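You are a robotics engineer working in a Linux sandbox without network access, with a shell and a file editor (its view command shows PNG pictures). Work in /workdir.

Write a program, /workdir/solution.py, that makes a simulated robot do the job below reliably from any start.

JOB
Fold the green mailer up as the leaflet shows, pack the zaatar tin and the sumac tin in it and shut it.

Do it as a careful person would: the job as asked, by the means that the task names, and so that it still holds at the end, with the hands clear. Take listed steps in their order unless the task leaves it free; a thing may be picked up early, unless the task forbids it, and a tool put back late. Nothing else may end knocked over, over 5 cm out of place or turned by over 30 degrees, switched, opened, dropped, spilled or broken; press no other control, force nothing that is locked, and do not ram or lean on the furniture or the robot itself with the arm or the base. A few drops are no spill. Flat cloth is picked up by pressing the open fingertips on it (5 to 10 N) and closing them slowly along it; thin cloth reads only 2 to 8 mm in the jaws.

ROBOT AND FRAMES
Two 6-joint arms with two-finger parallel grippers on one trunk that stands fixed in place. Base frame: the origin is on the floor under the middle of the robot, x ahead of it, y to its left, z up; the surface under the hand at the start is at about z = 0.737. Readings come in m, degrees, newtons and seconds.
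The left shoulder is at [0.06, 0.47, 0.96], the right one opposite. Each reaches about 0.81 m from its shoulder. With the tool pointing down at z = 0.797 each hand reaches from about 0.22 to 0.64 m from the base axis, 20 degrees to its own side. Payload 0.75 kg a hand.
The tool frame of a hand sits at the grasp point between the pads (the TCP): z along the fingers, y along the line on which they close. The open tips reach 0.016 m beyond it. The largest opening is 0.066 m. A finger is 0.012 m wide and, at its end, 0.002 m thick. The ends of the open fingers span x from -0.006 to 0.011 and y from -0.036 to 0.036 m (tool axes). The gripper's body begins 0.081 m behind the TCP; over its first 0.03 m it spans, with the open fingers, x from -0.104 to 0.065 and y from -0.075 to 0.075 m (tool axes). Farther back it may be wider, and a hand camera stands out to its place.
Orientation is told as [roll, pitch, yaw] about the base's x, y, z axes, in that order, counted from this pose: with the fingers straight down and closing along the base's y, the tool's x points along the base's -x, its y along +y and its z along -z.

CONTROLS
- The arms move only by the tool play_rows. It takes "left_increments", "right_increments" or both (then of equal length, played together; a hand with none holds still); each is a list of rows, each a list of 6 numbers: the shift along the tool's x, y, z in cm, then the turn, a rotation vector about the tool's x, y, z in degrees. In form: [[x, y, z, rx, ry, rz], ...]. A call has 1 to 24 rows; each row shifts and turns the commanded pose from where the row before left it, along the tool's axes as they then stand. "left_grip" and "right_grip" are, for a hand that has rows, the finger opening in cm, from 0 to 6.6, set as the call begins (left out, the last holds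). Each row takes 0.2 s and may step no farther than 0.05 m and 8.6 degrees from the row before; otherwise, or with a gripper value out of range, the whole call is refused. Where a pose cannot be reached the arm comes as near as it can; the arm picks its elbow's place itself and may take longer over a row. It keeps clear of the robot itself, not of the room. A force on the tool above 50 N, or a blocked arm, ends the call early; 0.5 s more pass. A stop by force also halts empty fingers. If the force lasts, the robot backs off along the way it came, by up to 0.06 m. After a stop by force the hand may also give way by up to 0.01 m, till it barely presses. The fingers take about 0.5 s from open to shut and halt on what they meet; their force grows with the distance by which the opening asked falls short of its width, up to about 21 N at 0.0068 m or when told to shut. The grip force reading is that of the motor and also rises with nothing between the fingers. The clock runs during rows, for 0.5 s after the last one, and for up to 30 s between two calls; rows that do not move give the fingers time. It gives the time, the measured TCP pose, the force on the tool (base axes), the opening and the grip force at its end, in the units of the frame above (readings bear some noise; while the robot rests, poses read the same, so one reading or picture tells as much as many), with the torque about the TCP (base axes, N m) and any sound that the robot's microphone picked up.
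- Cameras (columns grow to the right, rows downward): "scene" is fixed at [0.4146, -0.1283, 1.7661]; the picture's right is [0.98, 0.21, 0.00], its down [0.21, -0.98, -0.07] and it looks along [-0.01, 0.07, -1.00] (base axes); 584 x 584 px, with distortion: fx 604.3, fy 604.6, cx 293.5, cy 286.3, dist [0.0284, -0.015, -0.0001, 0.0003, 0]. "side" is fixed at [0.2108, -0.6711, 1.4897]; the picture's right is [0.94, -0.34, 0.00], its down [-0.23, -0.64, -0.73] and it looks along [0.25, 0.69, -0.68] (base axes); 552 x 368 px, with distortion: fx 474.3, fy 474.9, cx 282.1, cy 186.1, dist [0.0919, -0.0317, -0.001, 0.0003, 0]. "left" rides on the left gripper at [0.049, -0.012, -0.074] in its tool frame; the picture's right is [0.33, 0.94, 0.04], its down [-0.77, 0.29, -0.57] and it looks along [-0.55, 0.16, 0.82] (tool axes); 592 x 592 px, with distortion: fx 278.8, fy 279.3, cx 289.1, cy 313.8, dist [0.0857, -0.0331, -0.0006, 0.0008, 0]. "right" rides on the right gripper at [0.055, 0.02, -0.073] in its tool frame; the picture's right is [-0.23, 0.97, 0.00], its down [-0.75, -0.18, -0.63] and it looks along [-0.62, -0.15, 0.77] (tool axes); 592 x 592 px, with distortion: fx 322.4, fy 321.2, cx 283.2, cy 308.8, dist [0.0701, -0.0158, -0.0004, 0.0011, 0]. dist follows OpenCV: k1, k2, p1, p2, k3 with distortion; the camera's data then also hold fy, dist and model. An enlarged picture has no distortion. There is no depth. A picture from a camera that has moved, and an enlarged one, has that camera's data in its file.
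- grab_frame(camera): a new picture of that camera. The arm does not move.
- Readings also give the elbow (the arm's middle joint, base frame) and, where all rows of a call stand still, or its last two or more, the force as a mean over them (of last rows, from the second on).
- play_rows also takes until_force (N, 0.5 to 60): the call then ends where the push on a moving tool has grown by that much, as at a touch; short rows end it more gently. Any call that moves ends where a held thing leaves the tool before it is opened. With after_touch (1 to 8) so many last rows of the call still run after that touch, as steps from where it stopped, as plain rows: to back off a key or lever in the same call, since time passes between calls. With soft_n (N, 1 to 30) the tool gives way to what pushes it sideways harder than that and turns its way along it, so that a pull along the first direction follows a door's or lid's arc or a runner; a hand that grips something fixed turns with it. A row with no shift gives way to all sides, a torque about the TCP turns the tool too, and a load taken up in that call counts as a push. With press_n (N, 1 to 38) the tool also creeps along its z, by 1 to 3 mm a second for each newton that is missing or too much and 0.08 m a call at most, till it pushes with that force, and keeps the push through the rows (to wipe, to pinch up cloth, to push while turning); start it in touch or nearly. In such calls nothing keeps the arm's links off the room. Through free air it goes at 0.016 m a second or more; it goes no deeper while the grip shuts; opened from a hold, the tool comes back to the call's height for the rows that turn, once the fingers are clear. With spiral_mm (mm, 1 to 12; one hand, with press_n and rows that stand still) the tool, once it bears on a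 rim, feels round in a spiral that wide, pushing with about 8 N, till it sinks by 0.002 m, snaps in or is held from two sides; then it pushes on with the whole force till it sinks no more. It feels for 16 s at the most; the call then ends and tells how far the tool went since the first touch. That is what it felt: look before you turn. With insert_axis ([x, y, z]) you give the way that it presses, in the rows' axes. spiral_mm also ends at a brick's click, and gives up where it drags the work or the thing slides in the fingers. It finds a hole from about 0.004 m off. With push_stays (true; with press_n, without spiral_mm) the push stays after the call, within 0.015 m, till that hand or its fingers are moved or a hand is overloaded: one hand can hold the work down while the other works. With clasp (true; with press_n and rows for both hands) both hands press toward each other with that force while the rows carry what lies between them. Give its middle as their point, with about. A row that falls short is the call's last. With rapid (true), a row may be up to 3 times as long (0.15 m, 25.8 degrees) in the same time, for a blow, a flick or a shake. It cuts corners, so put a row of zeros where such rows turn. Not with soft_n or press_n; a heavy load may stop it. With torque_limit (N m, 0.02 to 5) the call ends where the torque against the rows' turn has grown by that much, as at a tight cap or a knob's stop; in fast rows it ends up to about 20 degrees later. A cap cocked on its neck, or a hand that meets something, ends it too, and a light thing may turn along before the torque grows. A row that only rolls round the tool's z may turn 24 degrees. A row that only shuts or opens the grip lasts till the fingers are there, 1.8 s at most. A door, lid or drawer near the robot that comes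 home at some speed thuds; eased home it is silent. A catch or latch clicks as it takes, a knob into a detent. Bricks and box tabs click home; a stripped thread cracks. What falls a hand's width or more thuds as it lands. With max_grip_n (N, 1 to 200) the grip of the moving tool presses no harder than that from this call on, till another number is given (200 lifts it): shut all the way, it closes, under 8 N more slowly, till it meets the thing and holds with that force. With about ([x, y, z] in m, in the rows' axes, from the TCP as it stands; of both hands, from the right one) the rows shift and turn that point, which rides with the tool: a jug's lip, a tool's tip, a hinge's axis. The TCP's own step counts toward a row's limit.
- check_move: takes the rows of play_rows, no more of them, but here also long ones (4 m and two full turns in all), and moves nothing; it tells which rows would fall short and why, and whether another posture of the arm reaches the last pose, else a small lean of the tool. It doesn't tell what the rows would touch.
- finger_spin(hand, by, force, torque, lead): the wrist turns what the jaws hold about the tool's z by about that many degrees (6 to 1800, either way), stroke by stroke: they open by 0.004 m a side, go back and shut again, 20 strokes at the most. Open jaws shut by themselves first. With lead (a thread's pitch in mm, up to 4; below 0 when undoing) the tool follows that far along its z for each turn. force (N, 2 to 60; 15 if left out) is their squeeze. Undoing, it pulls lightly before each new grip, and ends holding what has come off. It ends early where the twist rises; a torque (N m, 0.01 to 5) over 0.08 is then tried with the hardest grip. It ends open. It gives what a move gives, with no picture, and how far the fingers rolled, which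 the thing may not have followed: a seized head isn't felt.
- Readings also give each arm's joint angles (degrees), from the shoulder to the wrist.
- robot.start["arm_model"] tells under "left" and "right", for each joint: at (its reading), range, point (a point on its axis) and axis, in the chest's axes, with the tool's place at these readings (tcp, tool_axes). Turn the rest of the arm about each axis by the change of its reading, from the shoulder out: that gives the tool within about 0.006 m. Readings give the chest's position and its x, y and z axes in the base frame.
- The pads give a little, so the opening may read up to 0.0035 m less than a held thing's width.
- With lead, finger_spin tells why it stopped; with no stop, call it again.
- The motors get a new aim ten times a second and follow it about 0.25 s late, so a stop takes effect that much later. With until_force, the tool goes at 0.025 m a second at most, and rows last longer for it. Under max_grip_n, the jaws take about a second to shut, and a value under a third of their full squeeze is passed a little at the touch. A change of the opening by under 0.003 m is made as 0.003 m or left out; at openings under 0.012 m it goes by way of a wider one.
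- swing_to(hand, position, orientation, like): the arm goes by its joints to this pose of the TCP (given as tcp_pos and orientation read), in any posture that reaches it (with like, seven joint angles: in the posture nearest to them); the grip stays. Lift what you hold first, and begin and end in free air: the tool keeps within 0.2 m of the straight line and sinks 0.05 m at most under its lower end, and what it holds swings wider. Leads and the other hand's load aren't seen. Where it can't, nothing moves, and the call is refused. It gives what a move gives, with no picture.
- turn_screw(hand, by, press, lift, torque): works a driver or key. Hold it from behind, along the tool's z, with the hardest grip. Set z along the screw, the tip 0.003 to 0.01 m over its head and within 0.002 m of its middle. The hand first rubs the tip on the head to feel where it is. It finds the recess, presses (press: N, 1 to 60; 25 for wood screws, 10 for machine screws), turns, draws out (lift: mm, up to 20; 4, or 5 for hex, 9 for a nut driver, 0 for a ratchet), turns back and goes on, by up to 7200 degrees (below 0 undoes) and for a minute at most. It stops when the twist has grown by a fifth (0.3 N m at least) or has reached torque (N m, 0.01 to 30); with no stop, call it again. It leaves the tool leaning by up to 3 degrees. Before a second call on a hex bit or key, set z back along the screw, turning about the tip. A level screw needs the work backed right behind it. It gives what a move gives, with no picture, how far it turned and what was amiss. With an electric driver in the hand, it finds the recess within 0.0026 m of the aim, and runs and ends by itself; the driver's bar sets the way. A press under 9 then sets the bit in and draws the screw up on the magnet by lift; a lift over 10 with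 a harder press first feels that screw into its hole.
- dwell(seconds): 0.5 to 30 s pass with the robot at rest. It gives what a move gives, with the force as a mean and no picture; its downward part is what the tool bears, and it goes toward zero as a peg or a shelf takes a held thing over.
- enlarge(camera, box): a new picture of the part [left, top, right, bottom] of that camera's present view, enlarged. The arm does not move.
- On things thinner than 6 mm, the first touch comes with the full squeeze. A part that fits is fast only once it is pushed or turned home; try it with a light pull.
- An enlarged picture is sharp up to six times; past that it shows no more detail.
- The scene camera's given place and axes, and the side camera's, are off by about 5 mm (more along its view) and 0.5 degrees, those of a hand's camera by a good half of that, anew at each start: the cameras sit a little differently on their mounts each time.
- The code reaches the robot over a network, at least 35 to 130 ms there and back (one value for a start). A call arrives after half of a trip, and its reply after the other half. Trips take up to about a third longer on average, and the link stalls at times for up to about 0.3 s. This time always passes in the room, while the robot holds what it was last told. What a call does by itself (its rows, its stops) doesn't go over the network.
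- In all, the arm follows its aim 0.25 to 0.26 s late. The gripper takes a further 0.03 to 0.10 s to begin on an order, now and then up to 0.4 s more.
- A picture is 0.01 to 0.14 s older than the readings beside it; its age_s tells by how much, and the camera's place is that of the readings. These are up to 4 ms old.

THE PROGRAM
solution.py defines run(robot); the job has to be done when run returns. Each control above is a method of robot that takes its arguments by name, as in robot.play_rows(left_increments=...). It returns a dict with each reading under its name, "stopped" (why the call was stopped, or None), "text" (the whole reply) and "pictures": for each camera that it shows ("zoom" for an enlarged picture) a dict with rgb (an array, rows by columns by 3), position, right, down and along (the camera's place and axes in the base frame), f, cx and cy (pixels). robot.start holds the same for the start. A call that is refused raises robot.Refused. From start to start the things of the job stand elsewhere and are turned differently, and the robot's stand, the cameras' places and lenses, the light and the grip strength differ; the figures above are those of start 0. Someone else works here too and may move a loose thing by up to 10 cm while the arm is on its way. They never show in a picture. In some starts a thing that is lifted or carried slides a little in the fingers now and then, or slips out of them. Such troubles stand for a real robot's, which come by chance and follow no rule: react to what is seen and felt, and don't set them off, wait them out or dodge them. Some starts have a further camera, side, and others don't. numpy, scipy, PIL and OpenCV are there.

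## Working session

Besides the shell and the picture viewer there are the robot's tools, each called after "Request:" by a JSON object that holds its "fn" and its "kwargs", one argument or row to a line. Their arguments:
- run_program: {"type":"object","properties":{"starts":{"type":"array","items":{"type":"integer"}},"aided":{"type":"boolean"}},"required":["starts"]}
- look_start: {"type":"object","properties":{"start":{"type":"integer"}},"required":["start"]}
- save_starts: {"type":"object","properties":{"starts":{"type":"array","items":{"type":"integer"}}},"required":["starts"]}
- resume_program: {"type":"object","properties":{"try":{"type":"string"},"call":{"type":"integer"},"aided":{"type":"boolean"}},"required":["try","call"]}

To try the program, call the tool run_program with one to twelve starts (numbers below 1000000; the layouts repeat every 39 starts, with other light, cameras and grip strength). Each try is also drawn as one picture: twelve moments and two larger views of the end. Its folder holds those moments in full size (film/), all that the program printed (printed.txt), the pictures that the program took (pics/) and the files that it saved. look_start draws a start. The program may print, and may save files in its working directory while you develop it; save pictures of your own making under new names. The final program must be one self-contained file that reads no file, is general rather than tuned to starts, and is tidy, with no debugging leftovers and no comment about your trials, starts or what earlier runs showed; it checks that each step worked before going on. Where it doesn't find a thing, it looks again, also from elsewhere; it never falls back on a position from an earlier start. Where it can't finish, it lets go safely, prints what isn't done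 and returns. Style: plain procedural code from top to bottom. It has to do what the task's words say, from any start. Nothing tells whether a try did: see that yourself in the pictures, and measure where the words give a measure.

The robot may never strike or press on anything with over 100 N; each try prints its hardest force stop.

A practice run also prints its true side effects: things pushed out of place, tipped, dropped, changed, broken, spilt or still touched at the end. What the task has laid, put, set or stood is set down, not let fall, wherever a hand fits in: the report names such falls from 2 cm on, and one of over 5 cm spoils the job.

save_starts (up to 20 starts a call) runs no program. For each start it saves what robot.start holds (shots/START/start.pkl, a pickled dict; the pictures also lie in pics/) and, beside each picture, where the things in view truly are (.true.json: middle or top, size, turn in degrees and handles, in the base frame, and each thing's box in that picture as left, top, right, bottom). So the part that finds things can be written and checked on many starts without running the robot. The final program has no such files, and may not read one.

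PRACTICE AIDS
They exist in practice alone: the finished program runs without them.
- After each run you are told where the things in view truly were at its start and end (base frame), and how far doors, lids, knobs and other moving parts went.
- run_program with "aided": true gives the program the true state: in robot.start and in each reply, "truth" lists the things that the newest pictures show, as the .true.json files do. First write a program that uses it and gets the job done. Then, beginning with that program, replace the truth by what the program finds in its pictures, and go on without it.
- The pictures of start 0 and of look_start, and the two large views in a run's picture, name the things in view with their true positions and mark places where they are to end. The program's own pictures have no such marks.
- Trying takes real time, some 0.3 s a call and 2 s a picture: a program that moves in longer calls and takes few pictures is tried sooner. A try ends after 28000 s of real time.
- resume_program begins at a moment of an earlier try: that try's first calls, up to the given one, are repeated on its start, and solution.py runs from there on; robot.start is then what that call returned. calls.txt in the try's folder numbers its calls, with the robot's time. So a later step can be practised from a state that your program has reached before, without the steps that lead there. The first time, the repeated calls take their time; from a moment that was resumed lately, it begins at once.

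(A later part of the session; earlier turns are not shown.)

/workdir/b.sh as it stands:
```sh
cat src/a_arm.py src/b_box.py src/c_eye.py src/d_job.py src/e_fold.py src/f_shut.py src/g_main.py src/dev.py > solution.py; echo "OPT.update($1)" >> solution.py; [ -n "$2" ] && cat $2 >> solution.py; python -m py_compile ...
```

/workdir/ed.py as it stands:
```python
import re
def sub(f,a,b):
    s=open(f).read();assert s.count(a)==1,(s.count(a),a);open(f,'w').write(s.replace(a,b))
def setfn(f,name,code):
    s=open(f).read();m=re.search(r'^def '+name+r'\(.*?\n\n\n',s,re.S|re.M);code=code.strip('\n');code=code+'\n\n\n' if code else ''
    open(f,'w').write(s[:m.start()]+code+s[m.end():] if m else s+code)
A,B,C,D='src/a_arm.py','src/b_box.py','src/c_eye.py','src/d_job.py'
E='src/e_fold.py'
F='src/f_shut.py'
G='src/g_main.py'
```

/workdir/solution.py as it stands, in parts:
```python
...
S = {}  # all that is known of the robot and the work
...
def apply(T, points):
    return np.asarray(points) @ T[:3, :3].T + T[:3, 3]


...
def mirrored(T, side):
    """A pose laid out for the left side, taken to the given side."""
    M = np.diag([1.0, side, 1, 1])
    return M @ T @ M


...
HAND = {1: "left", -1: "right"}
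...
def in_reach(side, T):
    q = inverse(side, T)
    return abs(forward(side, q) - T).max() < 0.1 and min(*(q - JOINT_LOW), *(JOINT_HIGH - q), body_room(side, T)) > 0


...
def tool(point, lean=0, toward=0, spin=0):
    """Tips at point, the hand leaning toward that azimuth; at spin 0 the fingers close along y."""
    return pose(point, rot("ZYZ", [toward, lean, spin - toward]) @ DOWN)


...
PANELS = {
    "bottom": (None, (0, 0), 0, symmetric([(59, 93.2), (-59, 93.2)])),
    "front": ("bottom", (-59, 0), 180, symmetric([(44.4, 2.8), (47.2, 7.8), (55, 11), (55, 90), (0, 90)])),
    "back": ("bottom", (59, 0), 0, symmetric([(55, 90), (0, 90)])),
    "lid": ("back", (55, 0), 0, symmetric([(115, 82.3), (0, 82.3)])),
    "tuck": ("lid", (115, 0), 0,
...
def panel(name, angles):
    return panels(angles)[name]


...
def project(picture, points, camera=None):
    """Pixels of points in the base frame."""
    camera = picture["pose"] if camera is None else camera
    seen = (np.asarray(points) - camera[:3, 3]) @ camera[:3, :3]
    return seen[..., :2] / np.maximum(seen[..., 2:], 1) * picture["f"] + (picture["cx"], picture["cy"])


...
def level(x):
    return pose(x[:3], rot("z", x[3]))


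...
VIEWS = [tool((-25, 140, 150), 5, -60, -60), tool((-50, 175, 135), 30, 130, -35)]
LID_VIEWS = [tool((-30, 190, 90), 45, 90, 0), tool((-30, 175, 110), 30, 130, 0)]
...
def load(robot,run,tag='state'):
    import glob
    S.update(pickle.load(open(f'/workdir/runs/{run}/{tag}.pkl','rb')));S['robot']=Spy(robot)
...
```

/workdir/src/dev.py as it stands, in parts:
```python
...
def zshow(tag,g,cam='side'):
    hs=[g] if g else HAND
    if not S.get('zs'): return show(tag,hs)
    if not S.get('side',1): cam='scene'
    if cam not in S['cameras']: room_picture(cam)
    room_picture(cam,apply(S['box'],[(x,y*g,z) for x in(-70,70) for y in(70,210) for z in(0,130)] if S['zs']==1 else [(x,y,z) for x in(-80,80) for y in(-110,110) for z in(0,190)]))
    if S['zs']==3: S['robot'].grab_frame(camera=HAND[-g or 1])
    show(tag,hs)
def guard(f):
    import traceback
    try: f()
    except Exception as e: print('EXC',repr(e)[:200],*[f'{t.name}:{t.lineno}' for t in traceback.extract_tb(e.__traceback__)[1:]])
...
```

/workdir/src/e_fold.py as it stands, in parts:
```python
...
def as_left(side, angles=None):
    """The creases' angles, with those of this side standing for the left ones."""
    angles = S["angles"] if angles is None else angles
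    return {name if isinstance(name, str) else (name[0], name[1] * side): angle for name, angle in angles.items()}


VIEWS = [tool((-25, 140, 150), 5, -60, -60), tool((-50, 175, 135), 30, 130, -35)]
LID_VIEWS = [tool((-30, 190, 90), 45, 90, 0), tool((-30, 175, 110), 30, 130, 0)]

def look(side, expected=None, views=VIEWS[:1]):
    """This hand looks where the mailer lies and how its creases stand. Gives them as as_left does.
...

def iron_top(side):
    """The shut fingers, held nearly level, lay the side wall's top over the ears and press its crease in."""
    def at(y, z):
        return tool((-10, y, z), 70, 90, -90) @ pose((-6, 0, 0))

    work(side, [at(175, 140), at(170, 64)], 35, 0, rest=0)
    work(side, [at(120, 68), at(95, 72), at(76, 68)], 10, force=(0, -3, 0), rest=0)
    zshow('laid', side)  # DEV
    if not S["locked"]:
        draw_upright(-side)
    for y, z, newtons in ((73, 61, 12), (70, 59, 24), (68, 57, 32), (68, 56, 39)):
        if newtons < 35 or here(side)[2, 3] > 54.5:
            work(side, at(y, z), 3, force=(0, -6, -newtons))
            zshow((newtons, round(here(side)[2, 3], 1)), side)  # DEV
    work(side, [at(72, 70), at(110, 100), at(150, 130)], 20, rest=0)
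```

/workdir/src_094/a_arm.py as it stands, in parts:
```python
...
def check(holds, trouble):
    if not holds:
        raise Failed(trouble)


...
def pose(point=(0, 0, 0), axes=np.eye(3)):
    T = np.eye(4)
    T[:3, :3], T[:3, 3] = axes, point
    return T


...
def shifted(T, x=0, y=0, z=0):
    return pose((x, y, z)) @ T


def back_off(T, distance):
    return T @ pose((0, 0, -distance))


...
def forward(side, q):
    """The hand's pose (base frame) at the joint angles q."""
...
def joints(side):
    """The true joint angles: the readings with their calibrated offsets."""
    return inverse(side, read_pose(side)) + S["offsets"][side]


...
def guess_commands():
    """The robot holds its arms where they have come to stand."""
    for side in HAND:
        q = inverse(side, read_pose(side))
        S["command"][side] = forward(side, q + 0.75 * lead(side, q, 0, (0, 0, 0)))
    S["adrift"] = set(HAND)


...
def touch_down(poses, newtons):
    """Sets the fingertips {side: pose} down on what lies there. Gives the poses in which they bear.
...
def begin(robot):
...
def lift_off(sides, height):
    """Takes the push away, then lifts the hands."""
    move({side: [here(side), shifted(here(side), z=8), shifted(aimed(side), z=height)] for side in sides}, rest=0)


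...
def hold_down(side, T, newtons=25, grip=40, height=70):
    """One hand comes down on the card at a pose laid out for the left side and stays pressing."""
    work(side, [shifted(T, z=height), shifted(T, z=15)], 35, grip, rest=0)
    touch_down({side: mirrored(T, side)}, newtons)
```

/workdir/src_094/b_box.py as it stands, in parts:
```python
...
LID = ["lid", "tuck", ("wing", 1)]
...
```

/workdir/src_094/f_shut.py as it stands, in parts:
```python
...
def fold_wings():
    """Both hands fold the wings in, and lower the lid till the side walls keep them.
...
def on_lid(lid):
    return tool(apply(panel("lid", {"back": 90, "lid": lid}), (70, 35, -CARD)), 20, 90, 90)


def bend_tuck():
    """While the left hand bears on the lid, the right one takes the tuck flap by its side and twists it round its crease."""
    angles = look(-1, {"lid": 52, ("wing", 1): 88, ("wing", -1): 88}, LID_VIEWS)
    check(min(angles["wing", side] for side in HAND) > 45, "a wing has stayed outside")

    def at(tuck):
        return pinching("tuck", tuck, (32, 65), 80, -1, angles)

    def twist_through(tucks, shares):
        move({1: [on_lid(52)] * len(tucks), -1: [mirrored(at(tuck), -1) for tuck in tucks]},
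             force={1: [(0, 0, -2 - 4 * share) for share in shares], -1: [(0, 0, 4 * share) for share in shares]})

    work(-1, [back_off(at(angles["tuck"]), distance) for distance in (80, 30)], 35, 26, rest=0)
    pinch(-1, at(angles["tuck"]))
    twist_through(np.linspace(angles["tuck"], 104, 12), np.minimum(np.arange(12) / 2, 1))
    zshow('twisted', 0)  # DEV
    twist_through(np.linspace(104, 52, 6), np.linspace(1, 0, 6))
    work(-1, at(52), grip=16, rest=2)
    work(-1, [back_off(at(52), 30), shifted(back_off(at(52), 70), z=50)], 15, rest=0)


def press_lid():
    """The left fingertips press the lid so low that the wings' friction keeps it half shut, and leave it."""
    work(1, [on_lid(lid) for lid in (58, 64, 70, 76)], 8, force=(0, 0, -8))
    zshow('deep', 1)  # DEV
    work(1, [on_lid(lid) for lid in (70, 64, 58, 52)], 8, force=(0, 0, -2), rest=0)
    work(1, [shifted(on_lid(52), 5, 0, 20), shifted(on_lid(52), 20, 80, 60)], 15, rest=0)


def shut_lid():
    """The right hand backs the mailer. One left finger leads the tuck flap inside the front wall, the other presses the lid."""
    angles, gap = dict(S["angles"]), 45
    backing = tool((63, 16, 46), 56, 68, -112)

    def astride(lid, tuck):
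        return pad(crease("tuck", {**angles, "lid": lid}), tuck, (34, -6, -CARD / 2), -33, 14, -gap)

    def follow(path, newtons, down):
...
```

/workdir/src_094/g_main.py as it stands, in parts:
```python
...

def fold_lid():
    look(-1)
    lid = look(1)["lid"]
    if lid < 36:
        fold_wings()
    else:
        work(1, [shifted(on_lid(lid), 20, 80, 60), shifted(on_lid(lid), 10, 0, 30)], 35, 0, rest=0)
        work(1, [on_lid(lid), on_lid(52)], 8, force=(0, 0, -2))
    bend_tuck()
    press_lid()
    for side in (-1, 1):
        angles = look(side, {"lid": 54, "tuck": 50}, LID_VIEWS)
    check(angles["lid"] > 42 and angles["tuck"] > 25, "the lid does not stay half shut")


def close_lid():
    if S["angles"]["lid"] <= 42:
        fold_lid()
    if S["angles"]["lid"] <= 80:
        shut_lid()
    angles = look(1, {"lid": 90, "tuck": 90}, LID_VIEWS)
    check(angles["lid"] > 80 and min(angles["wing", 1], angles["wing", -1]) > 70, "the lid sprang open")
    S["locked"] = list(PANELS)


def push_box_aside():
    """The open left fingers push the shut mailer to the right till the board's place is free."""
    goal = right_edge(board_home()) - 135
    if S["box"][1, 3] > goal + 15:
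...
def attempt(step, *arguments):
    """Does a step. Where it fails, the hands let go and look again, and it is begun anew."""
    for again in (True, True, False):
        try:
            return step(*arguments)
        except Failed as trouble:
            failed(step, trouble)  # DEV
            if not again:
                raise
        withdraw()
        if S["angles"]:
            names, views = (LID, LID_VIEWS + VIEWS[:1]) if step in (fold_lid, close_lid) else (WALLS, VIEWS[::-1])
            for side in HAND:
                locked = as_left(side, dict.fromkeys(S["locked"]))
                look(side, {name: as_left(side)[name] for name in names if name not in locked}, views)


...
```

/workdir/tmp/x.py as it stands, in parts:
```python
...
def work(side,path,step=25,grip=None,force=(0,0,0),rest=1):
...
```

View /workdir/tmp/m.png

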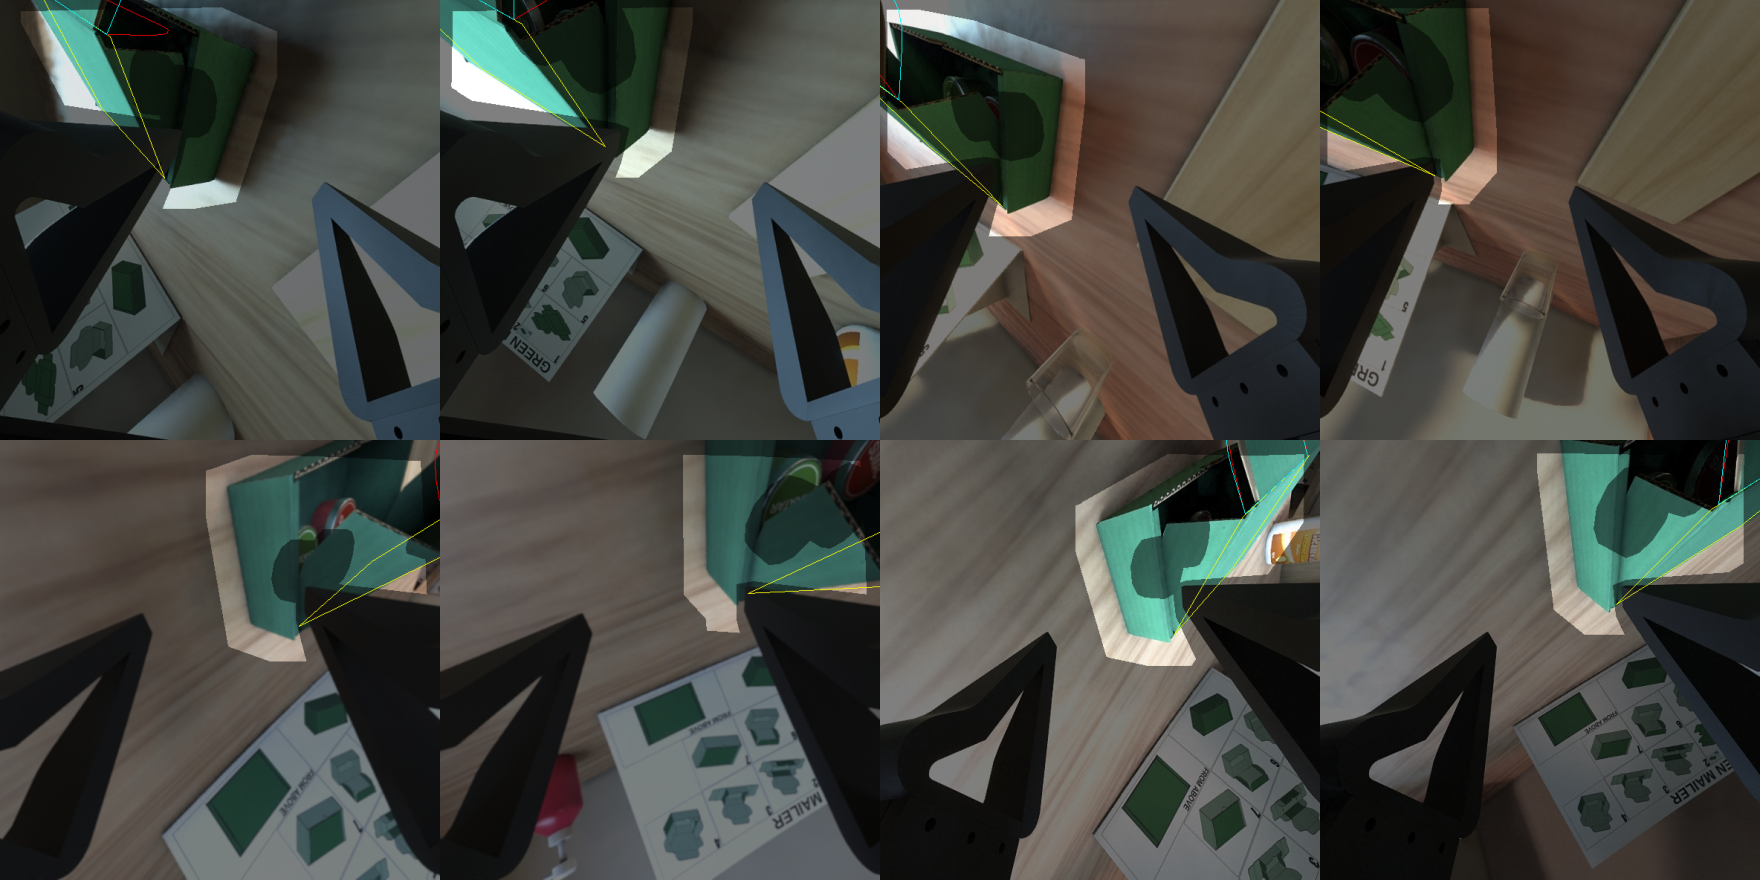

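```bash
cd /workdir && sed -n '/^def stated_pose/,/^def colours/p;/^def hands_mask/,/^def card_evidence/p' src/c_eye.py && cat src/fake.py tmp/k1.py
```

```text
def stated_pose(picture):
    U, _, V = np.linalg.svd(np.c_[picture["right"], picture["down"], picture["along"]])
    return pose(np.array(picture["position"]) * 1000, U @ V)


def project(picture, points, camera=None):
    """Pixels of points in the base frame."""
    camera = picture["pose"] if camera is None else camera
    seen = (np.asarray(points) - camera[:3, 3]) @ camera[:3, :3]
    return seen[..., :2] / np.maximum(seen[..., 2:], 1) * picture["f"] + (picture["cx"], picture["cy"])


def prepared(picture, camera):
    """The picture with its camera's pose, smoothed and freed of distortion."""
    f, cx, cy = picture["f"], picture["cx"], picture["cy"]
    lens, ideal = (np.array([[f, 0, cx], [0, fy, cy], [0, 0, 1]]) for fy in (picture.get("fy", f), f))
    maps = cv2.initUndistortRectifyMap(lens, np.array(picture.get("dist", [0.0] * 5)), None, ideal,
                                       picture["rgb"].shape[1::-1], cv2.CV_32F)
    smooth = cv2.GaussianBlur(picture["rgb"].astype(np.float32), (0, 0), 0.7)
    return dict(picture, pose=camera, smooth=cv2.remap(smooth, *maps, cv2.INTER_LINEAR, borderValue=[np.nan] * 3))


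def camera_pose(stance, trueing=None):
    """Where a hand's camera was, by the joints' offsets and the camera's seat as given or as known by now."""
    side, readings, bracket = stance
    offsets, mount = (S["offsets"][side], S["mount"][side]) if trueing is None else trueing
    return forward(side, readings + offsets) @ bracket @ twist(mount)


def hand_picture(side):
    picture = S["robot"].grab_frame(camera=HAND[side])["pictures"][HAND[side]]
    stance = side, inverse(side, read_pose(side)), np.linalg.inv(read_pose(side)) @ stated_pose(picture)
    picture = prepared(dict(picture, side=side, stance=stance), camera_pose(stance))
    return {**picture, **card_evidence(picture)}


def room_picture(name="scene", around=None):
    """A picture of a fixed camera, enlarged to the points around (base frame) if these are given."""
    if around is None:
        picture = S["cameras"][name] = S["robot"].grab_frame(camera=name)["pictures"][name]
    else:
        whole = S["cameras"][name]
        pixels = np.clip(project(whole, around, stated_pose(whole)), 0, whole["rgb"].shape[1::-1])
        box = [int(v) for v in (*pixels.min(0), *pixels.max(0))]
        picture = S["robot"].enlarge(camera=name, box=box)["pictures"]["zoom"]
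    return prepared(picture, S["mount"].get(name, pose()) @ stated_pose(picture))


def colours(picture, pixels):
def hands_mask(picture):
    """Marks where the fingers, the other hand and the tins may hide things."""
    mask = np.zeros(picture["rgb"].shape[:2], np.uint8)
    solids = [top + [(33 * cos(a), 33 * sin(a), z) for a in range(0, 360, 30) for z in (0, -TIN)] for top in S["tins"].values()]
    for side in HAND:
        gap = opening(side) / 2
        # Each part tapers from one section (x from, x to, y from, y to, z) to another.
        parts = [((-8, 8, g * (gap - 2), g * (gap + 4), 2), (-28, 26, g * (gap - 2), g * (gap + 24), -66)) for g in HAND]
        if side != picture["side"]:
            parts += [((-28, 26, -gap - 24, gap + 24, -60), (-38, 34, -78, 78, -88)),
                      ((-38, 34, -78, 78, -84), (-38, 34, -78, 78, -116)),
                      ((-70, 68, -34, 34, -76), (-115, 40, -34, 34, -105)),
                      ((-115, 68, -34, 34, -100), (-115, 40, -34, 34, -155)),
                      ((-40, 40, -40, 40, -110), (-40, 40, -40, 40, -250))]
        for part in parts:
            points = [(x, y, cut[4]) for cut in np.linspace(*part, 12) for x in cut[:2] for y in cut[2:4]]
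            solids.append(apply(S["box"] @ here(side), points))
    for points in solids:
        points = points[apply(np.linalg.inv(picture["pose"]), points)[:, 2] > 8]
        if len(points):
            cv2.fillConvexPoly(mask, cv2.convexHull(project(picture, points).round().astype(np.int32)), 1)
    return mask


def card_evidence(picture):
exec(open('src/dry.py').read())
for f in ('e_fold','f_shut'): exec(open(f'src/{f}.py').read())
import inspect
S.update(aim={},gaps={1:66,-1:66},angles={},skip=(),log=[],lim=8)
for g in HAND: S['aim'][g]=mirrored(tool((330,380,960),0,0,-30),g)
here=aimed;S['force']={g:np.zeros(3) for g in HAND};S['adrift']=set();S['offsets']={g:np.zeros(6) for g in HAND}
def show(*a,**k): pass
def opening(g): return max(S['gaps'][g],3)
def move(paths,step=25,grip=None,force=None,rest=1,**o):
    paths={g:S['box']@np.reshape(p,(-1,4,4)) for g,p in paths.items()};S['gaps'].update(grip or {});W={}
    for i in range(max(map(len,paths.values()))):
        ways={g:difference(S['aim'][g],paths[g][i]) for g in paths};A=dict(S['aim'])
        n=1+int(max(max(np.linalg.norm(w[:3])/15,np.linalg.norm(w[3:])/10) for w in ways.values()))
        for k in range(1,n+1):
            for g in paths:
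                S['aim'][g]=between(g,A[g],paths[g][i],k/n);q=inverse(g,S['aim'][g])
                if not in_reach(g,S['aim'][g]) or q[1]>66 or q[4]<14: W['.LR'[g]+('near' if in_reach(g,S['aim'][g]) else 'REACH')]=(0,q.round().astype(int).tolist(),i)
            for key,v in clear({g:aimed(g) for g in HAND},S['gaps'],S['angles'],30,S['skip']).items():
                if (key[0] in ['.LR'[g] for g in paths] or 'hand' in key) and v[0]<(30 if key[2:] in('hand','plat') else S['lim']) and v[0]<W.get(key,(99,))[0]: W[key]=v+(i,)
    S['log'].append(({g:aimed(g) for g in HAND},dict(S['gaps']),dict(S['angles'])))
    fr=[f for f in inspect.stack()[1:] if f.function not in('work','<module>')]
    if W and str(W)!=S.get('lw'): print(len(S['log'])-1,fr[0].function if fr else '',*[f'{k}={v}'.replace(' ','').replace("'",'') for k,v in W.items()])
    S['lw']=str(W)
def touch_down(poses,n): move(poses);return poses
def pics(idx,az=-150,el=25,out='tmp/m.png'):
    ims=[draw(*S['log'][i],az,el,320,.75) for i in idx];ims+=[ims[0]*0]*(-len(ims)%4 if len(ims)>4 else 0)
    cv2.imwrite(out,np.vstack([np.hstack(ims[i:i+4]) for i in range(0,len(ims),4)]))
exec(open('src/fake.py').read());zshow=show
S['box']=level((394,-35,743,0));S['locked']=['x'];S['lim']=25
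for lid in (0,10,18):
    print('lid',lid)
    S['angles']={'front':90,'back':88,'lid':lid,('outer',1):0,('top',1):4,('inner',1):20,**{(n,-1):90 for n in('outer','top','inner','front ear','back ear')},('front ear',1):90,('back ear',1):88}
    S['skip']=[k for k in PANELS if k not in('lid','tuck',('wing',1))]
    S['aim'][-1]=S['box']@mirrored(pad(crease("front", {}), 90, (30, -51, 0), 90, -21, 0),-1);S['gaps'][-1]=3
    S['aim'][1]=S['box']@VIEWS[0]
    raise_side(1)
```

```bash
cd /workdir && cat > tmp/v7.py <<'EOF'
import os;os.environ['OMP_NUM_THREADS']='1'
import pickle,glob,itertools
exec(open('solution.py').read())
S['offsets']={g:np.zeros(6) for g in HAND}
cams=[]
for d in sorted(glob.glob('runs/094_start*'))[:8]:
    got=set()
    for f in sorted(glob.glob(d+'/look*.pkl'))[:8]:
        p=pickle.load(open(f,'rb'))['pics'][0]
        if p['side'] not in got:
            got.add(p['side']);br=p['stance'][2];m=np.zeros((592,592),np.uint8)
            for g in HAND:
                part=((-8, 8, g * (33 - 2), g * (33 + 4), 2), (-28, 26, g * (33 - 2), g * (33 + 24), -66))
                pts=np.array([(x, y, cut[4]) for cut in np.linspace(*part, 12) for x in cut[:2] for y in cut[2:4]])
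                pts=pts[apply(np.linalg.inv(br),pts)[:,2]>8]
                cv2.fillConvexPoly(m,cv2.convexHull(project(p,pts,br).round().astype(np.int32)),1)
            cams.append((dict(f=p['f'],cx=p['cx'],cy=p['cy']),p['side'],br,m))
base={k:90 for k in PANELS}
pts=[]
for lid,tuck in((42,0),(55,0),(45,50),(62,50),(77,35),(90,90)):
    A={**base,'bottom':0,'lid':lid,'tuck':tuck}
    for n in('lid','tuck',('outer',1),('wing',1)):
        o=np.array(PANELS[n][3]);lo,hi=o.min(0),o.max(0)
        pts+=list(apply(panel(n,A),[(x,y,0) for x in(lo[0],hi[0]) for y in(lo[1],hi[1])]))
pts=np.array(pts)
def score(T):
    r=[]
    for p,g,br,m in cams:
        px=project(p,pts*(1,g,1),mirrored(T,g)@br).round().astype(int);ok=((px>25)&(px<567)).all(1);px=px.clip(0,591)
        r.append((ok&(m[px[:,1],px[:,0]]==0)).mean())
    return np.mean(r),min(r)
def reach(T): return all(in_reach(g,level((x,y,743,h))@mirrored(T,g)) for g in HAND for x in(335,400) for y in(-30,25) for h in(-9,9))
for T in LID_VIEWS+VIEWS: print(np.round(score(T),2).tolist(),reach(T))
for lean,toward in((60,90),(50,90),(55,70),(45,110),(35,130),(30,90),(15,130),(0,90)):
    R=[]
    for x,y,z,spin in itertools.product((-70,-40,-10,20),(110,140,170),(100,130,160,190),(-60,-30,0,30)):
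        T=tool((x,y,z),lean,toward,spin);s=score(T);R.append((s[0]+s[1]-np.hypot(y,z-60)/1500,np.round(s,2).tolist(),x,y,z,spin))
    R.sort(reverse=True);n=0
    for r in R:
        if reach(tool(r[2:5],lean,toward,r[5])):
            print(lean,toward,r[1:]);n+=1
            if n>1: break
EOF
python tmp/v7.py
```

```text
[0.75, 0.61] True
[0.43, 0.21] True
[0.63, 0.55] True
[0.61, 0.54] True
60 90 ([1.0, 1.0], -70, 170, 160, 0)
60 90 ([0.99, 0.97], -70, 140, 130, 0)
50 90 ([1.0, 0.97], -70, 170, 190, 0)
50 90 ([0.98, 0.97], -70, 170, 160, -60)
55 70 ([1.0, 0.99], -40, 110, 160, 0)
55 70 ([1.0, 1.0], -40, 140, 190, 0)
45 110 ([0.98, 0.89], -70, 140, 190, -30)
45 110 ([0.97, 0.88], -70, 170, 190, -30)
35 130 ([0.92, 0.84], -70, 110, 190, 0)
35 130 ([0.9, 0.83], -70, 110, 160, 0)
30 90 ([0.97, 0.96], -70, 110, 190, -60)
30 90 ([0.93, 0.9], -70, 110, 190, 0)
15 130 ([0.87, 0.83], -70, 110, 190, -60)
15 130 ([0.84, 0.8], -70, 140, 160, -60)
0 90 ([0.86, 0.8], -70, 140, 190, -60)
0 90 ([0.84, 0.8], -70, 140, 160, -60)
```

```bash
cd /workdir && cat > tmp/e.py <<'EOF'
from ed import *
sub(E,'LID_VIEWS = [tool((-30, 190, 90), 45, 90, 0), tool((-30, 175, 110), 30, 130, 0)]','LID_VIEWS = [tool((-70, 150, 125), 62, 90, 0), tool((-70, 120, 185), 30, 90, -60)]')
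sub(F,'''    work(-1, at(52), grip=16, rest=2)
    work(-1, [back_off(at(52), 30), shifted(back_off(at(52), 70), z=50)], 15, rest=0)''','''    work(-1, at(52), grip=40, rest=3)
    work(-1, [back_off(at(52), 40), shifted(back_off(at(52), 70), z=50)], 15, rest=0)''')
sub(F,'''    angles = look(-1, {"lid": 52, ("wing", 1): 88, ("wing", -1): 88}, LID_VIEWS)
    check(min(angles["wing", side] for side in HAND) > 45, "a wing has stayed outside")

    def at(tuck):''','''    angles = dict(S["angles"])

    def at(tuck):''')
sub(F,'''def shut_lid():''','''def raise_lid():
    """Lifts a lid that is too low for its tuck flap to pass the front wall. The left hand bears on the side wall."""
    def hook(lid, below):
        x, y, z = apply(panel("tuck", {**S["angles"], "lid": lid}), (22, 62, 0))
        return tool((x, y, z - 10 - below), 70, 90, -90)

    under = shifted(hook(S["angles"]["lid"], 14), -3)
    hold_down(1, tool((-38, 90, 57), 30, 90, 90), 12, 0)
    work(-1, [shifted(under, 0, 70, 70), shifted(under, y=40)], 35, 0, rest=0)
    work(-1, [under] + [hook(lid, 0) for lid in np.linspace(S["angles"]["lid"], 50, 6)], 8)
    zshow('raised', 0)  # DEV
    work(-1, [shifted(hook(50, 25), -8), shifted(hook(50, 25), -8, 50), shifted(hook(50, 0), 0, 90, 30)], 12, rest=0)
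    lift_off([1], 100)


def shut_lid():''')
setfn(G,'fold_lid','''
def fold_lid():
    look(-1)
    lid = look(1)["lid"]
    if lid < 30:
        fold_wings()
    else:
        work(1, [shifted(on_lid(lid), 20, 80, 60), shifted(on_lid(lid), 10, 0, 30)], 35, 0, rest=0)
        work(1, [on_lid(lid), on_lid(52)], 8, force=(0, 0, -2))
    angles = look(-1, {"lid": 52, ("wing", 1): 88, ("wing", -1): 88}, LID_VIEWS)
    check(min(angles["wing", side] for side in HAND) > 45, "a wing has stayed outside")
    if angles["tuck"] < 28:
        bend_tuck()
    press_lid()
    for side in (-1, 1):
        angles = look(side, {"lid": 54, "tuck": 50}, LID_VIEWS)
    check(angles["lid"] > 36 and angles["tuck"] > 28, "the lid does not stay half shut")
''')
setfn(G,'close_lid','''
def close_lid():
    if S["angles"]["lid"] <= 36:
        fold_lid()
    if S["angles"]["lid"] > 65 and S["angles"]["tuck"] < 70:
        raise_lid()
        look(1, {"lid": 54}, LID_VIEWS)
    if S["angles"]["lid"] <= 80:
        shut_lid()
    angles = look(1, {"lid": 90, "tuck": 90}, LID_VIEWS)
    check(angles["lid"] > 80 and min(angles["tuck"], angles["wing", 1], angles["wing", -1]) > 70, "the lid sprang open")
    S["locked"] = list(PANELS)
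''')
sub(G,'''names, views = (LID, LID_VIEWS + VIEWS[:1]) if''','''names, views = (LID, LID_VIEWS) if''')
EOF
PYTHONPATH=. python tmp/e.py && cat > tmp/k2.py <<'EOF'
exec(open('src/fake.py').read());zshow=show
for bx in ((375,0,743,0),(340,-25,743,9),(400,20,743,-9)):
    print(bx)
    S['box']=level(bx);S['locked']=['x'];S['lim']=8
    S['angles']={**{k:90 for k in PANELS},'bottom':0,'lid':52,'tuck':0}
    S['aim'][1]=S['box']@on_lid(52);S['gaps'][1]=0;S['aim'][-1]=S['box']@mirrored(VIEWS[0],-1)
    for V in LID_VIEWS: work(-1,V,grip=66)
    S['skip']=['tuck','lid'];bend_tuck();S['skip']=()
    S['angles'].update(lid=77,tuck=39)
    for g in HAND:
        for V in LID_VIEWS: work(g,V,grip=66)
    raise_lid()
EOF
python tmp/k2.py; grep -n " 1149.5 s" runs/094_start26/calls.txt | cut -c1-80
```

```text
(375, 0, 743, 0)
5 twist_through R:wingR=(0,tf-,11) R:table=(6,cam,11)
6 twist_through R:wingR=(0,tf-,0) R:table=(6,cam,0)
13 hold_down L:lid=(2,tf-,1) L:wingL=(1,tf+,1)
14 touch_down L:lid=(3,tf-,0) L:outerL=(-1,tf+,0) L:topL=(-1,tf+,0) L:wingL=(1,tf-,0) L:innerL=(2,tf+,0) L:fearL=(3,tf+,0)
16 raise_lid R:outerR=(2,f-,0) R:front=(3,f-,1) R:tuck=(-1,tf+,0) R:topR=(5,f-,1) R:fearR=(4,f-,1) R:innerR=(7,f-,1) R:lid=(5,tf-,3)
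17 raise_lid R:lid=(7,tf-,0) R:tuck=(7,tf-,0)
18 lift_off L:lid=(3,tf-,1) L:outerL=(-1,tf+,0) L:topL=(-1,tf+,0) L:innerL=(2,tf+,0) L:fearL=(3,tf+,0) L:wingL=(1,tf+,0)
(340, -25, 743, 9)
24 twist_through R:wingR=(0,tf-,11) R:table=(6,cam,11)
25 twist_through R:wingR=(0,tf-,0) R:table=(6,cam,0)
28  L:plat=(17,rail,0)
32 hold_down L:lid=(2,tf-,1) L:wingL=(1,tf+,1)
33 touch_down L:lid=(3,tf-,0) L:outerL=(-1,tf+,0) L:topL=(-1,tf+,0) L:wingL=(1,tf-,0) L:innerL=(2,tf+,0) L:fearL=(3,tf+,0) L:plat=(28,rail,0)
35 raise_lid R:outerR=(2,f-,0) R:front=(3,f-,1) R:tuck=(-1,tf+,0) R:topR=(5,f-,1) R:fearR=(4,f-,1) R:plat=(27,rail,0) R:innerR=(7,f-,1) R:lid=(5,tf-,3)
36 raise_lid R:lid=(7,tf-,0) R:tuck=(7,tf-,0)
37 lift_off L:lid=(3,tf-,1) L:outerL=(-1,tf+,0) L:topL=(-1,tf+,0) L:innerL=(2,tf+,0) L:fearL=(3,tf+,0) L:wingL=(1,tf+,0) L:plat=(28,rail,0)
(400, 20, 743, -9)
43 twist_through R:wingR=(0,tf-,11) R:table=(6,cam,11)
44 twist_through R:wingR=(0,tf-,0) R:table=(6,cam,0)
51 hold_down L:lid=(2,tf-,1) L:wingL=(1,tf+,1)
52 touch_down L:lid=(5,tf-,0) L:outerL=(-1,tf+,0) L:topL=(-1,tf+,0) L:innerL=(2,tf+,0) L:fearL=(3,tf+,0) L:wingL=(1,tf+,0)
54 raise_lid R:outerR=(2,f-,0) R:front=(3,f-,1) R:tuck=(-1,tf+,0) R:topR=(5,f-,1) R:fearR=(4,f-,1) R:innerR=(7,f-,1) R:lid=(5,tf-,3)
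55 raise_lid R:lid=(7,tf-,0) R:tuck=(7,tf-,0)
56 lift_off L:lid=(3,tf-,1) L:outerL=(-1,tf+,0) L:topL=(-1,tf+,0) L:innerL=(2,tf+,0) L:fearL=(3,tf+,0) L:wingL=(1,tf+,0)
1026:1026 1149.5 s play_rows
1027:1027 1149.5 s grab_frame
```

```bash
cd /workdir && cat > tmp/e.py <<'EOF'
from ed import *
setfn(F,'raise_lid','''
def raise_lid():
    """Lifts a lid that is too low for its tuck flap to pass the front wall. The left hand bears on the side wall."""
    def hook(lid, below):
        return level_fingers(apply(panel("tuck", {**S["angles"], "lid": lid}), (24, 62, 0)) - (0, 0, 17 + below))

    holding, under = level_fingers((-35, 88, 58)), shifted(hook(S["angles"]["lid"], 12), -4)
    work(1, [shifted(holding, y=60, z=70), shifted(holding, y=25, z=10), shifted(holding, z=8)], 15, 0)
    touch_down({1: holding}, 12)
    work(-1, [shifted(under, 0, 90, 80), shifted(under, y=45)], 35, 0, rest=0)
    work(-1, [under] + [hook(lid, 0) for lid in np.linspace(S["angles"]["lid"], 48, 6)], 8)
    zshow('raised', 0)  # DEV
    work(-1, [shifted(hook(48, 25), -8), shifted(hook(48, 25), -8, 50), shifted(hook(48, 0), 0, 90, 30)], 12, rest=0)
    work(1, [shifted(holding, z=8), shifted(holding, y=25, z=12), shifted(holding, y=60, z=70)], 15, rest=0)
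''')
sub(E,'''def iron_top(side):
    """The shut fingers, held nearly level, lay the side wall's top over the ears and press its crease in."""
    def at(y, z):
        return tool((-10, y, z), 70, 90, -90) @ pose((-6, 0, 0))
''','''def level_fingers(point):
    """The fingers reach in from the side with their lower edge level and its end at point."""
    return tool(point, 70, 90, -90) @ pose((-6, 0, 0))


def iron_top(side):
    """The shut fingers lay the side wall's top over the ears and press its crease in."""
    def at(y, z):
        return level_fingers((-10, y, z))
''')
EOF
PYTHONPATH=. python tmp/e.py && python tmp/k2.py | head -9 | cut -c1-200; cat > tmp/x.py <<'EOF'
def run(robot):
    begin(robot);load(robot,'094_start26','s15');S['reply']=robot.start;S.update(zs=2,fails=0,fine=None);guess_commands()
    for g in HAND: S['aim'][g]=forward(g,joints(g));S['force'][g]=np.zeros(3)
    S['box']=S['box']@level((7,-15,0,-1));S['angles'].update(lid=76,tuck=101)
    for g in HAND: look(g,{n:as_left(g)[n] for n in LID},LID_VIEWS)
    guard(close_lid)
EOF
sh b.sh "stop=1,talk=1" tmp/x.py
```

```text
(375, 0, 743, 0)
5 twist_through R:wingR=(0,tf-,11) R:table=(6,cam,11)
6 twist_through R:wingR=(0,tf-,0) R:table=(6,cam,0)
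13 raise_lid L:lid=(0,tf-,2) L:wingL=(0,tf-,2)
14 touch_down L:lid=(5,tf+,0) L:outerL=(2,tf+,0) L:topL=(1,tf+,0) L:innerL=(2,tf+,0) L:fearL=(5,tf-,0) L:wingL=(0,tf+,0)
16 raise_lid R:tuck=(-1,f+,0) R:outerR=(2,f-,1) R:front=(4,f-,1) R:fearR=(4,f-,1) R:topR=(5,f-,1) R:lid=(6,tf-,3)
18 raise_lid L:lid=(0,tf-,0) L:wingL=(0,tf-,0)
(340, -25, 743, 9)
24 twist_through R:wingR=(0,tf-,11) R:table=(6,cam,11)
```

Request:
{"fn": "resume_program", "kwargs": {
  "try": "094_start26",
  "call": 1026,
  "aided": true
}}

```text
start 26: the program ran to its end; ended at 1243 s after 74 calls; force stops 0; side effects: tin board was pushed out of place; picture: runs/097_start26/film.png
truly, at the start (base frame, m): green mailer middle [0.364, -0.183, 0.745], turned -73.0 degrees; zaatar tin middle [0.329, 0.127, 0.768], turned 127.0 degrees; green mailer inside top [0.368, -0.182, 0.746], turned -73.0 degrees; sumac tin middle [0.41, 0.133, 0.768], turned 131.0 degrees; narrow beech board middle [0.369, 0.148, 0.749], turned -82.0 degrees; green mailer left inner wall middle [0.31, -0.009, 0.745], turned to 0.0 degrees (shut 90.0, open 0.0); green mailer left wall top middle [0.319, -0.038, 0.745], turned to 0.0 degrees (shut 90.0, open 0.0); green mailer left back ear middle [0.411, -0.047, 0.745], turned to 0.0 degrees (shut 90.0, open 0.0); green mailer right outer wall middle [0.4, -0.299, 0.745], turned to -0.0 degrees (shut 90.0, open 0.0); green mailer left outer wall middle [0.328, -0.068, 0.745], turned to -0.0 degrees (shut 90.0, open 0.0); green mailer right wall top middle [0.409, -0.328, 0.745], turned to 0.0 degrees (shut 90.0, open 0.0); green mailer right back ear middle [0.48, -0.269, 0.745], turned to 0.0 degrees (shut 90.0, open 0.0); green mailer right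 front ear middle [0.317, -0.319, 0.745], turned to -0.0 degrees (shut 90.0, open 0.0); green mailer back wall middle [0.447, -0.158, 0.745], turned to -0.0 degrees (shut 90.0, open 0.0); green mailer front wall middle [0.282, -0.209, 0.745], turned to 0.0 degrees (shut 90.0, open 0.0); green mailer right inner wall middle [0.418, -0.357, 0.745], turned to 0.0 degrees (shut 90.0, open 0.0)
truly, at the end (base frame, m): green mailer middle [0.378, -0.014, 0.745], turned -93.0 degrees; zaatar tin middle [0.386, -0.049, 0.76], turned 88.0 degrees; green mailer right wall top middle [0.374, -0.104, 0.8], turned to 88.1 degrees (shut 90.0, open 0.0); green mailer right lid wing middle [0.375, -0.096, 0.777], turned to 88.8 degrees (shut 90.0, open 0.0); green mailer right outer wall middle [0.374, -0.107, 0.773], turned to 89.5 degrees (shut 90.0, open 0.0); green mailer right inner wall middle [0.374, -0.1, 0.773], turned to 91.2 degrees (shut 90.0, open 0.0); green mailer left wall top middle [0.383, 0.076, 0.8], turned to 93.8 degrees (shut 90.0, open 0.0); green mailer back wall middle [0.437, -0.017, 0.772], turned to 90.8 degrees (shut 90.0, open 0.0); green mailer lid middle [0.379, -0.014, 0.797], turned to 91.5 degrees (shut 90.0, open 0.0); green mailer left front ear middle [0.349, 0.078, 0.771], turned to 89.5 degrees (shut 90.0, open 0.0); green mailer left lid wing middle [0.382, 0.069, 0.777], turned to 88.8 degrees (shut 90.0, open 0.0); green mailer left outer wall middle [0.383, 0.08, 0.773], turned to 89.5 degrees (shut 90.0, open 0.0); green mailer left inner wall middle [0.383, 0.073, 0.772], turned to 85.4 degrees (shut 90.0, open 0.0); green mailer front wall middle [0.319, -0.011, 0.772], turned to 89.3 degrees (shut 90.0, open 0.0); green mailer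 tuck flap middle [0.322, -0.011, 0.771], turned to 88.0 degrees (shut 90.0, open 0.0); narrow beech board middle [0.381, 0.283, 0.749], turned -99.0 degrees
truly, parts that move: green mailer left inner wall turns from 90 (shut) to 0 (open) degrees: 0 at the start, 0 to 110.5 on the way, 85.4 at the end; green mailer left wall top turns from 90 (shut) to 0 (open) degrees: 0 at the start, -0.3 to 94.9 on the way, 93.8 at the end; green mailer left back ear turns from 90 (shut) to 0 (open) degrees: 0 at the start, -1.4 to 165.9 on the way, 89.5 at the end; green mailer right outer wall turns from 90 (shut) to 0 (open) degrees: -0 at the start, -0 to 92.2 on the way, 89.5 at the end; green mailer left outer wall turns from 90 (shut) to 0 (open) degrees: -0 at the start, -0.8 to 90.5 on the way, 89.5 at the end; green mailer right wall top turns from 90 (shut) to 0 (open) degrees: 0 at the start, -0.1 to 91.3 on the way, 88.1 at the end; green mailer right back ear turns from 90 (shut) to 0 (open) degrees: 0 at the start, -1.3 to 171.8 on the way, 89.5 at the end; green mailer right front ear turns from 90 (shut) to 0 (open) degrees: -0 at the start, -0 to 172 on the way, 89.5 at the end
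L44 lid=76 tuck=36 topL=90/94 innerL=90/86 wingL=59/88 wingR=95/88 [5, -1, 1] 95
L45 lid=76 tuck=36 topL=90/94 innerL=90/86 wingL=59/88 wingR=99/88 [1, 4, 1] 63
raised Le[-6,-1,0]F[3,-3,4] Re[0,0,0]F[-1,-1,-7] box[-7,-2,5,1,2] front=91 lid=46 tuck=39
L46 lid=47 topL=90/94 innerL=90/85 wingL=62/87 wingR=99/87 275
backed Le[-2,0,1]F[-6,9,-1] Re[0,0,1]F[11,5,-6] box[-6,1,2,0,0]
bent Le[5,-1,5]F[-8,9,4] Re[-2,0,1]F[5,2,1] box[-5,1,2,-1,0] lid=54 tuck=129
low Le[5,3,-2]F[-1,-2,6] Re[-1,0,0]F[-8,-5,3] box[-4,1,2,-1,0] lid=70 tuck=119
in Le[5,4,-3]F[0,-5,0] Re[-2,0,0]F[6,2,2] box[-5,2,2,-2,0]
STOP Le[-6,5,-4]F[2,-4,0] Re[0,-2,0]F[-3,-2,0] box[-8,3,2,-2,0] lid=79 tuck=99 stopped in row 11 (left hand): the held thing left the tool; the commanded pose is now the measured one
home Le[5,6,-1]F[-6,10,20] box[-9,3,2,-2,0] front=89 lid=91 tuck=88 wingL=89 wingR=89
L47 lid=88/92 tuck=81? topL=90/94 innerL=90/85 wingL=68/89 wingR=99/89 [-3, 2, -2] 298
EXC Failed('the lid sprang open') close_lid:1695 check:25
```

```bash
cd /workdir && cat > tmp/e.py <<'EOF'
from ed import *
sub(G,'''    angles = look(1, {"lid": 90, "tuck": 90}, LID_VIEWS)
    check(angles["lid"] > 80 and min(angles["tuck"], angles["wing", 1], angles["wing", -1]) > 70, "the lid sprang open")
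''','''    flaps = ("tuck", ("wing", 1), ("wing", -1))
    angles = look(1, dict.fromkeys(("lid", *flaps), 89), LID_VIEWS)
    check(angles["lid"] > 80 and min(map(angles.get, flaps)) > 50, "the lid sprang open")
''')
EOF
PYTHONPATH=. python tmp/e.py; for s in 1 20 26 35; do echo == $s; grep -E "^(board|home|slid|table)" runs/094_start$s/log.txt | cut -c1-70 | awk '{printf "%s | ",$0} END{print ""}' | sed -E 's/ +/ /g; s/box\[[^]]*\]//g' | cut -c1-1500; done; sed -n '/^def seek_board/,/^def hands_mask/p' src/c_eye.py; diff <(sed -n '/^def slide(/,/^def lift_off/p' src_090/a_arm.py) <(sed -n '/^def slide(/,/^def lift_off/p' src/a_arm.py)
```

```text
== 1
board [342.4 189. ] -26 [197. 118.] 0.98 | table [746.5 745. 744.9 744.8] True | slid Le[-2,4,0]F[-10,3,24]  | board [308.5 269.6] 7 [193. 117.] 0.99 | slid Le[1,3,0]F[3,-7,3] Re[1,4,0]F[-5,-5,7]  | slid Le[11,6,0]F[-6,4,10] Re[10,-5,0]F[-7,-3,12]  back= | home Le[3,4,-2]F[4,-7,7]  lid=91 tuck=88 wingL=89 wingR | board [330.2 280. ] 7 [192. 115.] 0.99 | home [ 31.2 -84.1 -0. ] -31 | slid Le[-9,-20,0]F[6,-6,1]  | board [356.7 188.4] 6 [191. 114.] 1.0 | home [ 4.7 7.5 -0. ] -29 | slid Le[-5,5,0]F[-10,3,26] | board [354.7 228.3] 3 [192. 114.] 1.0 | home [ 6.7 -32.4 -0. ] -26 | slid Le[-13,-24,0]F[4,-6,2] | board [364.6 198.9] 7 [191. 115.] 1.0 | home [-3.1 -2.9 -0. ] -31 | slid Le[-4,6,0]F[-12,5,28] | board [348.4 174.5] 3 [239. 107.] 0.71 | home [13.1 21.4 -0. ] -26 | slid Le[0,8,0]F[-11,6,26] | board [317.5 184.4] 0 [230. 125.] 0.6 | home [44. 11.5 -0. ] -23 | slid Le[17,15,0]F[5,-3,3] | board [346.4 170.2] 4 [234. 105.] 0.71 | home [15. 25.8 -0. ] -28 | slid Le[-24,-18,0]F[-22,-8,24] | board [346.4 170.7] 4 [234. 104.] 0.72 | home [15.1 25.3 -0. ] -28 | slid Le[-24,-20,0]F[-21,-10,22] | board [285.6 165.4] 4 [206. 105.]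 0.65 | home [75.8 30.5 -0. ] -28 | 
== 20
board [369.8 206.3] 12 [196. 114.] 0.94 | slid Le[-3,-1,0]F[1,-8,10]  | board [374. 246.9] 3 [196. 114.] 0.98 | slid Le[-5,3,0]F[-10,1,28] | board [374.2 251. ] 3 [195. 114.] 1.0 | slid Le[-5,-2,0]F[-8,-1,25] | board [367.9 252.7] 3 [210. 115.] 0.93 | slid Le[-6,0,0]F[-12,1,28] | board [355.8 254.1] 3 [233. 116.] 0.89 | slid Le[-6,2,0]F[-13,2,30] | board [356.3 257.2] 3 [233. 119.] 0.87 | slid Le[-7,2,-1]F[-12,0,26] | board [355.8 259.2] 3 [234. 119.] 0.84 | slid Le[-6,7,-1]F[-11,4,29] | board [361. 259.7] 2 [223. 119.] 0.84 | slid Le[-6,6,-1]F[-10,2,28] | board [361. 260.4] 2 [223. 119.] 0.83 | slid Le[-4,2,-1]F[-9,2,26] | board [361. 262.4] 2 [222. 121.] 0.84 | slid Le[-4,1,0]F[-10,-1,24] | board [360.8 262.9] 2 [222. 119.] 0.82 | slid Le[-1,3,0]F[3,-8,5] Re[1,-3,0]F[8,2,5]  | slid Le[7,7,0]F[-10,6,13] Re[7,-6,0]F[-10,-6,11]  bac | home Le[3,3,-1]F[-7,8,18]  lid=91 tuck=88 wingL=89 win | board [381.5 266.2] 2 [202. 114.] 0.94 | home [ -3.7 -51.8 0. ] 10 | slid Le[-10,-16,0]F[7,-4,4]  | board [374.5 200.9] 7 [206. 122.] 0.74 | home [ 3.3 13.5 0. ] 4 | 
== 26
board [361.1 151.2] 9 [211. 105.] 0.89 | table [745.8 744.4 744.3 744.3] True | slid Le[-1,6,0]F[-6,4,26]  | board [371.8 230. ] -20 [209. 104.] 0.87 | slid Le[-2,14,0]F[-11,4,24] | board [373.8 284.4] -9 [209. 104.] 0.9 | slid Le[0,2,0]F[3,-8,5] Re[7,-16,0]F[3,-14,17]  | slid Le[-2,1,0]F[2,-9,4] Re[2,-3,0]F[1,-12,15]  | slid Le[0,1,0]F[-14,6,16] Re[3,-5,0]F[-12,-5,14]  back | home Le[1,4,4]F[-7,11,26]  lid=87 tuck=28 wingL=89 win | home Le[2,4,4]F[-13,16,26]  lid=88 tuck=26 | home Le[2,4,4]F[-11,14,26]  lid=88 tuck=27 | 
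== 35
board [342.4 70.6] 4 [205. 117.] 0.97 | table [754.9 751.3 750.8 750.7] True | slid Le[2,11,0]F[-8,5,26]  | board [347.9 274.3] 3 [200. 116.] 0.98 | slid Le[6,3,0]F[4,-7,5] Re[-2,7,0]F[-2,-7,9]  | slid Le[12,10,0]F[-7,5,10] Re[9,-7,0]F[-7,-4,9]  back= | home Le[1,5,-2]F[7,-9,6]  lid=91 tuck=89 wingL=89 wing | board [360.2 292.3] 0 [203. 114.] 0.95 | home [ -1.8 -208.7 -0. ] 2 | slid Le[-32,-26,0]F[2,-7,4]  | board [324.5 72. ] -2 [239. 115.] 1.0 | home [33.8 11.6 -0. ] 3 | slid Le[41,36,0]F[-4,6,19] | board [397.8 103.1] 0 [203. 113.] 0.81 | home [-39.5 -19.5 -0. ] 2 | slid Le[-12,-1,0]F[-4,10,22] | board [353.3 80.3] -2 [202. 115.] 0.99 | home [ 5.1 3.4 -0. ] 3 | 
def seek_board(picture, covered):
    """The board that lies under these points (base frame): its pose, its length and width, and a score."""
    span = np.arange(-165, 166)
    grid = np.stack(np.meshgrid(span, span[70:-70], 0, indexing="ij"), -1)[:, :, 0]
    best = (None, None, -1)
    for turn in np.arange(-90, 90, 1.5):
        frame = level((*np.mean(covered, 0), turn))
        margins = apply(np.linalg.inv(frame), covered).max(0) + 12
        rgb = colours(picture, project(picture, apply(frame, grid)))
        rgb = np.where((greenness(rgb) < 0.06)[..., None], np.log(rgb + 20), np.nan)
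        sides = []
        for axis, band, sizes in ((0, rgb[:, 65:-65], (185, 240)), (1, rgb[95:-95], (95, 126))):
            change = np.clip(np.nan_to_num(np.gradient(band, axis=axis)), -0.03, 0.03)
            edge = np.linalg.norm(change.mean(1 - axis), axis=1) / 0.052
            at = np.arange(len(edge)) - len(edge) // 2
            size = at - at[:, None]
            allowed = (size > sizes[0]) & (size < sizes[1]) & (at > margins[axis]) & (at[:, None] < -margins[axis])
            _, sharp, _, (j, i) = cv2.minMaxLoc(np.outer(edge, edge) * allowed)
            sides.append(((at[i] + at[j]) / 2, size[i, j], sharp))
        middle, size, sharp = np.transpose(sides)
        if sharp.prod() ** 0.25 > best[2]:
            best = (frame @ pose((*middle, 0)), size, sharp.prod() ** 0.25)
    return best


def hands_mask(picture):
9c9,13
<     move(paths, 10, force=force)
---
>     for poses in zip(*paths.values()):
>         move(dict(zip(paths, poses)), 10, force=force, rest=0)
>         for side in paths:  # a hand that begins to dig in is eased
>             force[side][2] += np.clip(0.4 * (S["reply"][HAND[side] + "_wrist_force"][2] - newtons - 8), 0, 6)
>         log('sl',[(round(S["reply"][HAND[g] + "_wrist_force"][2]),round(force[g][2])) for g in paths])  # DEV
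```

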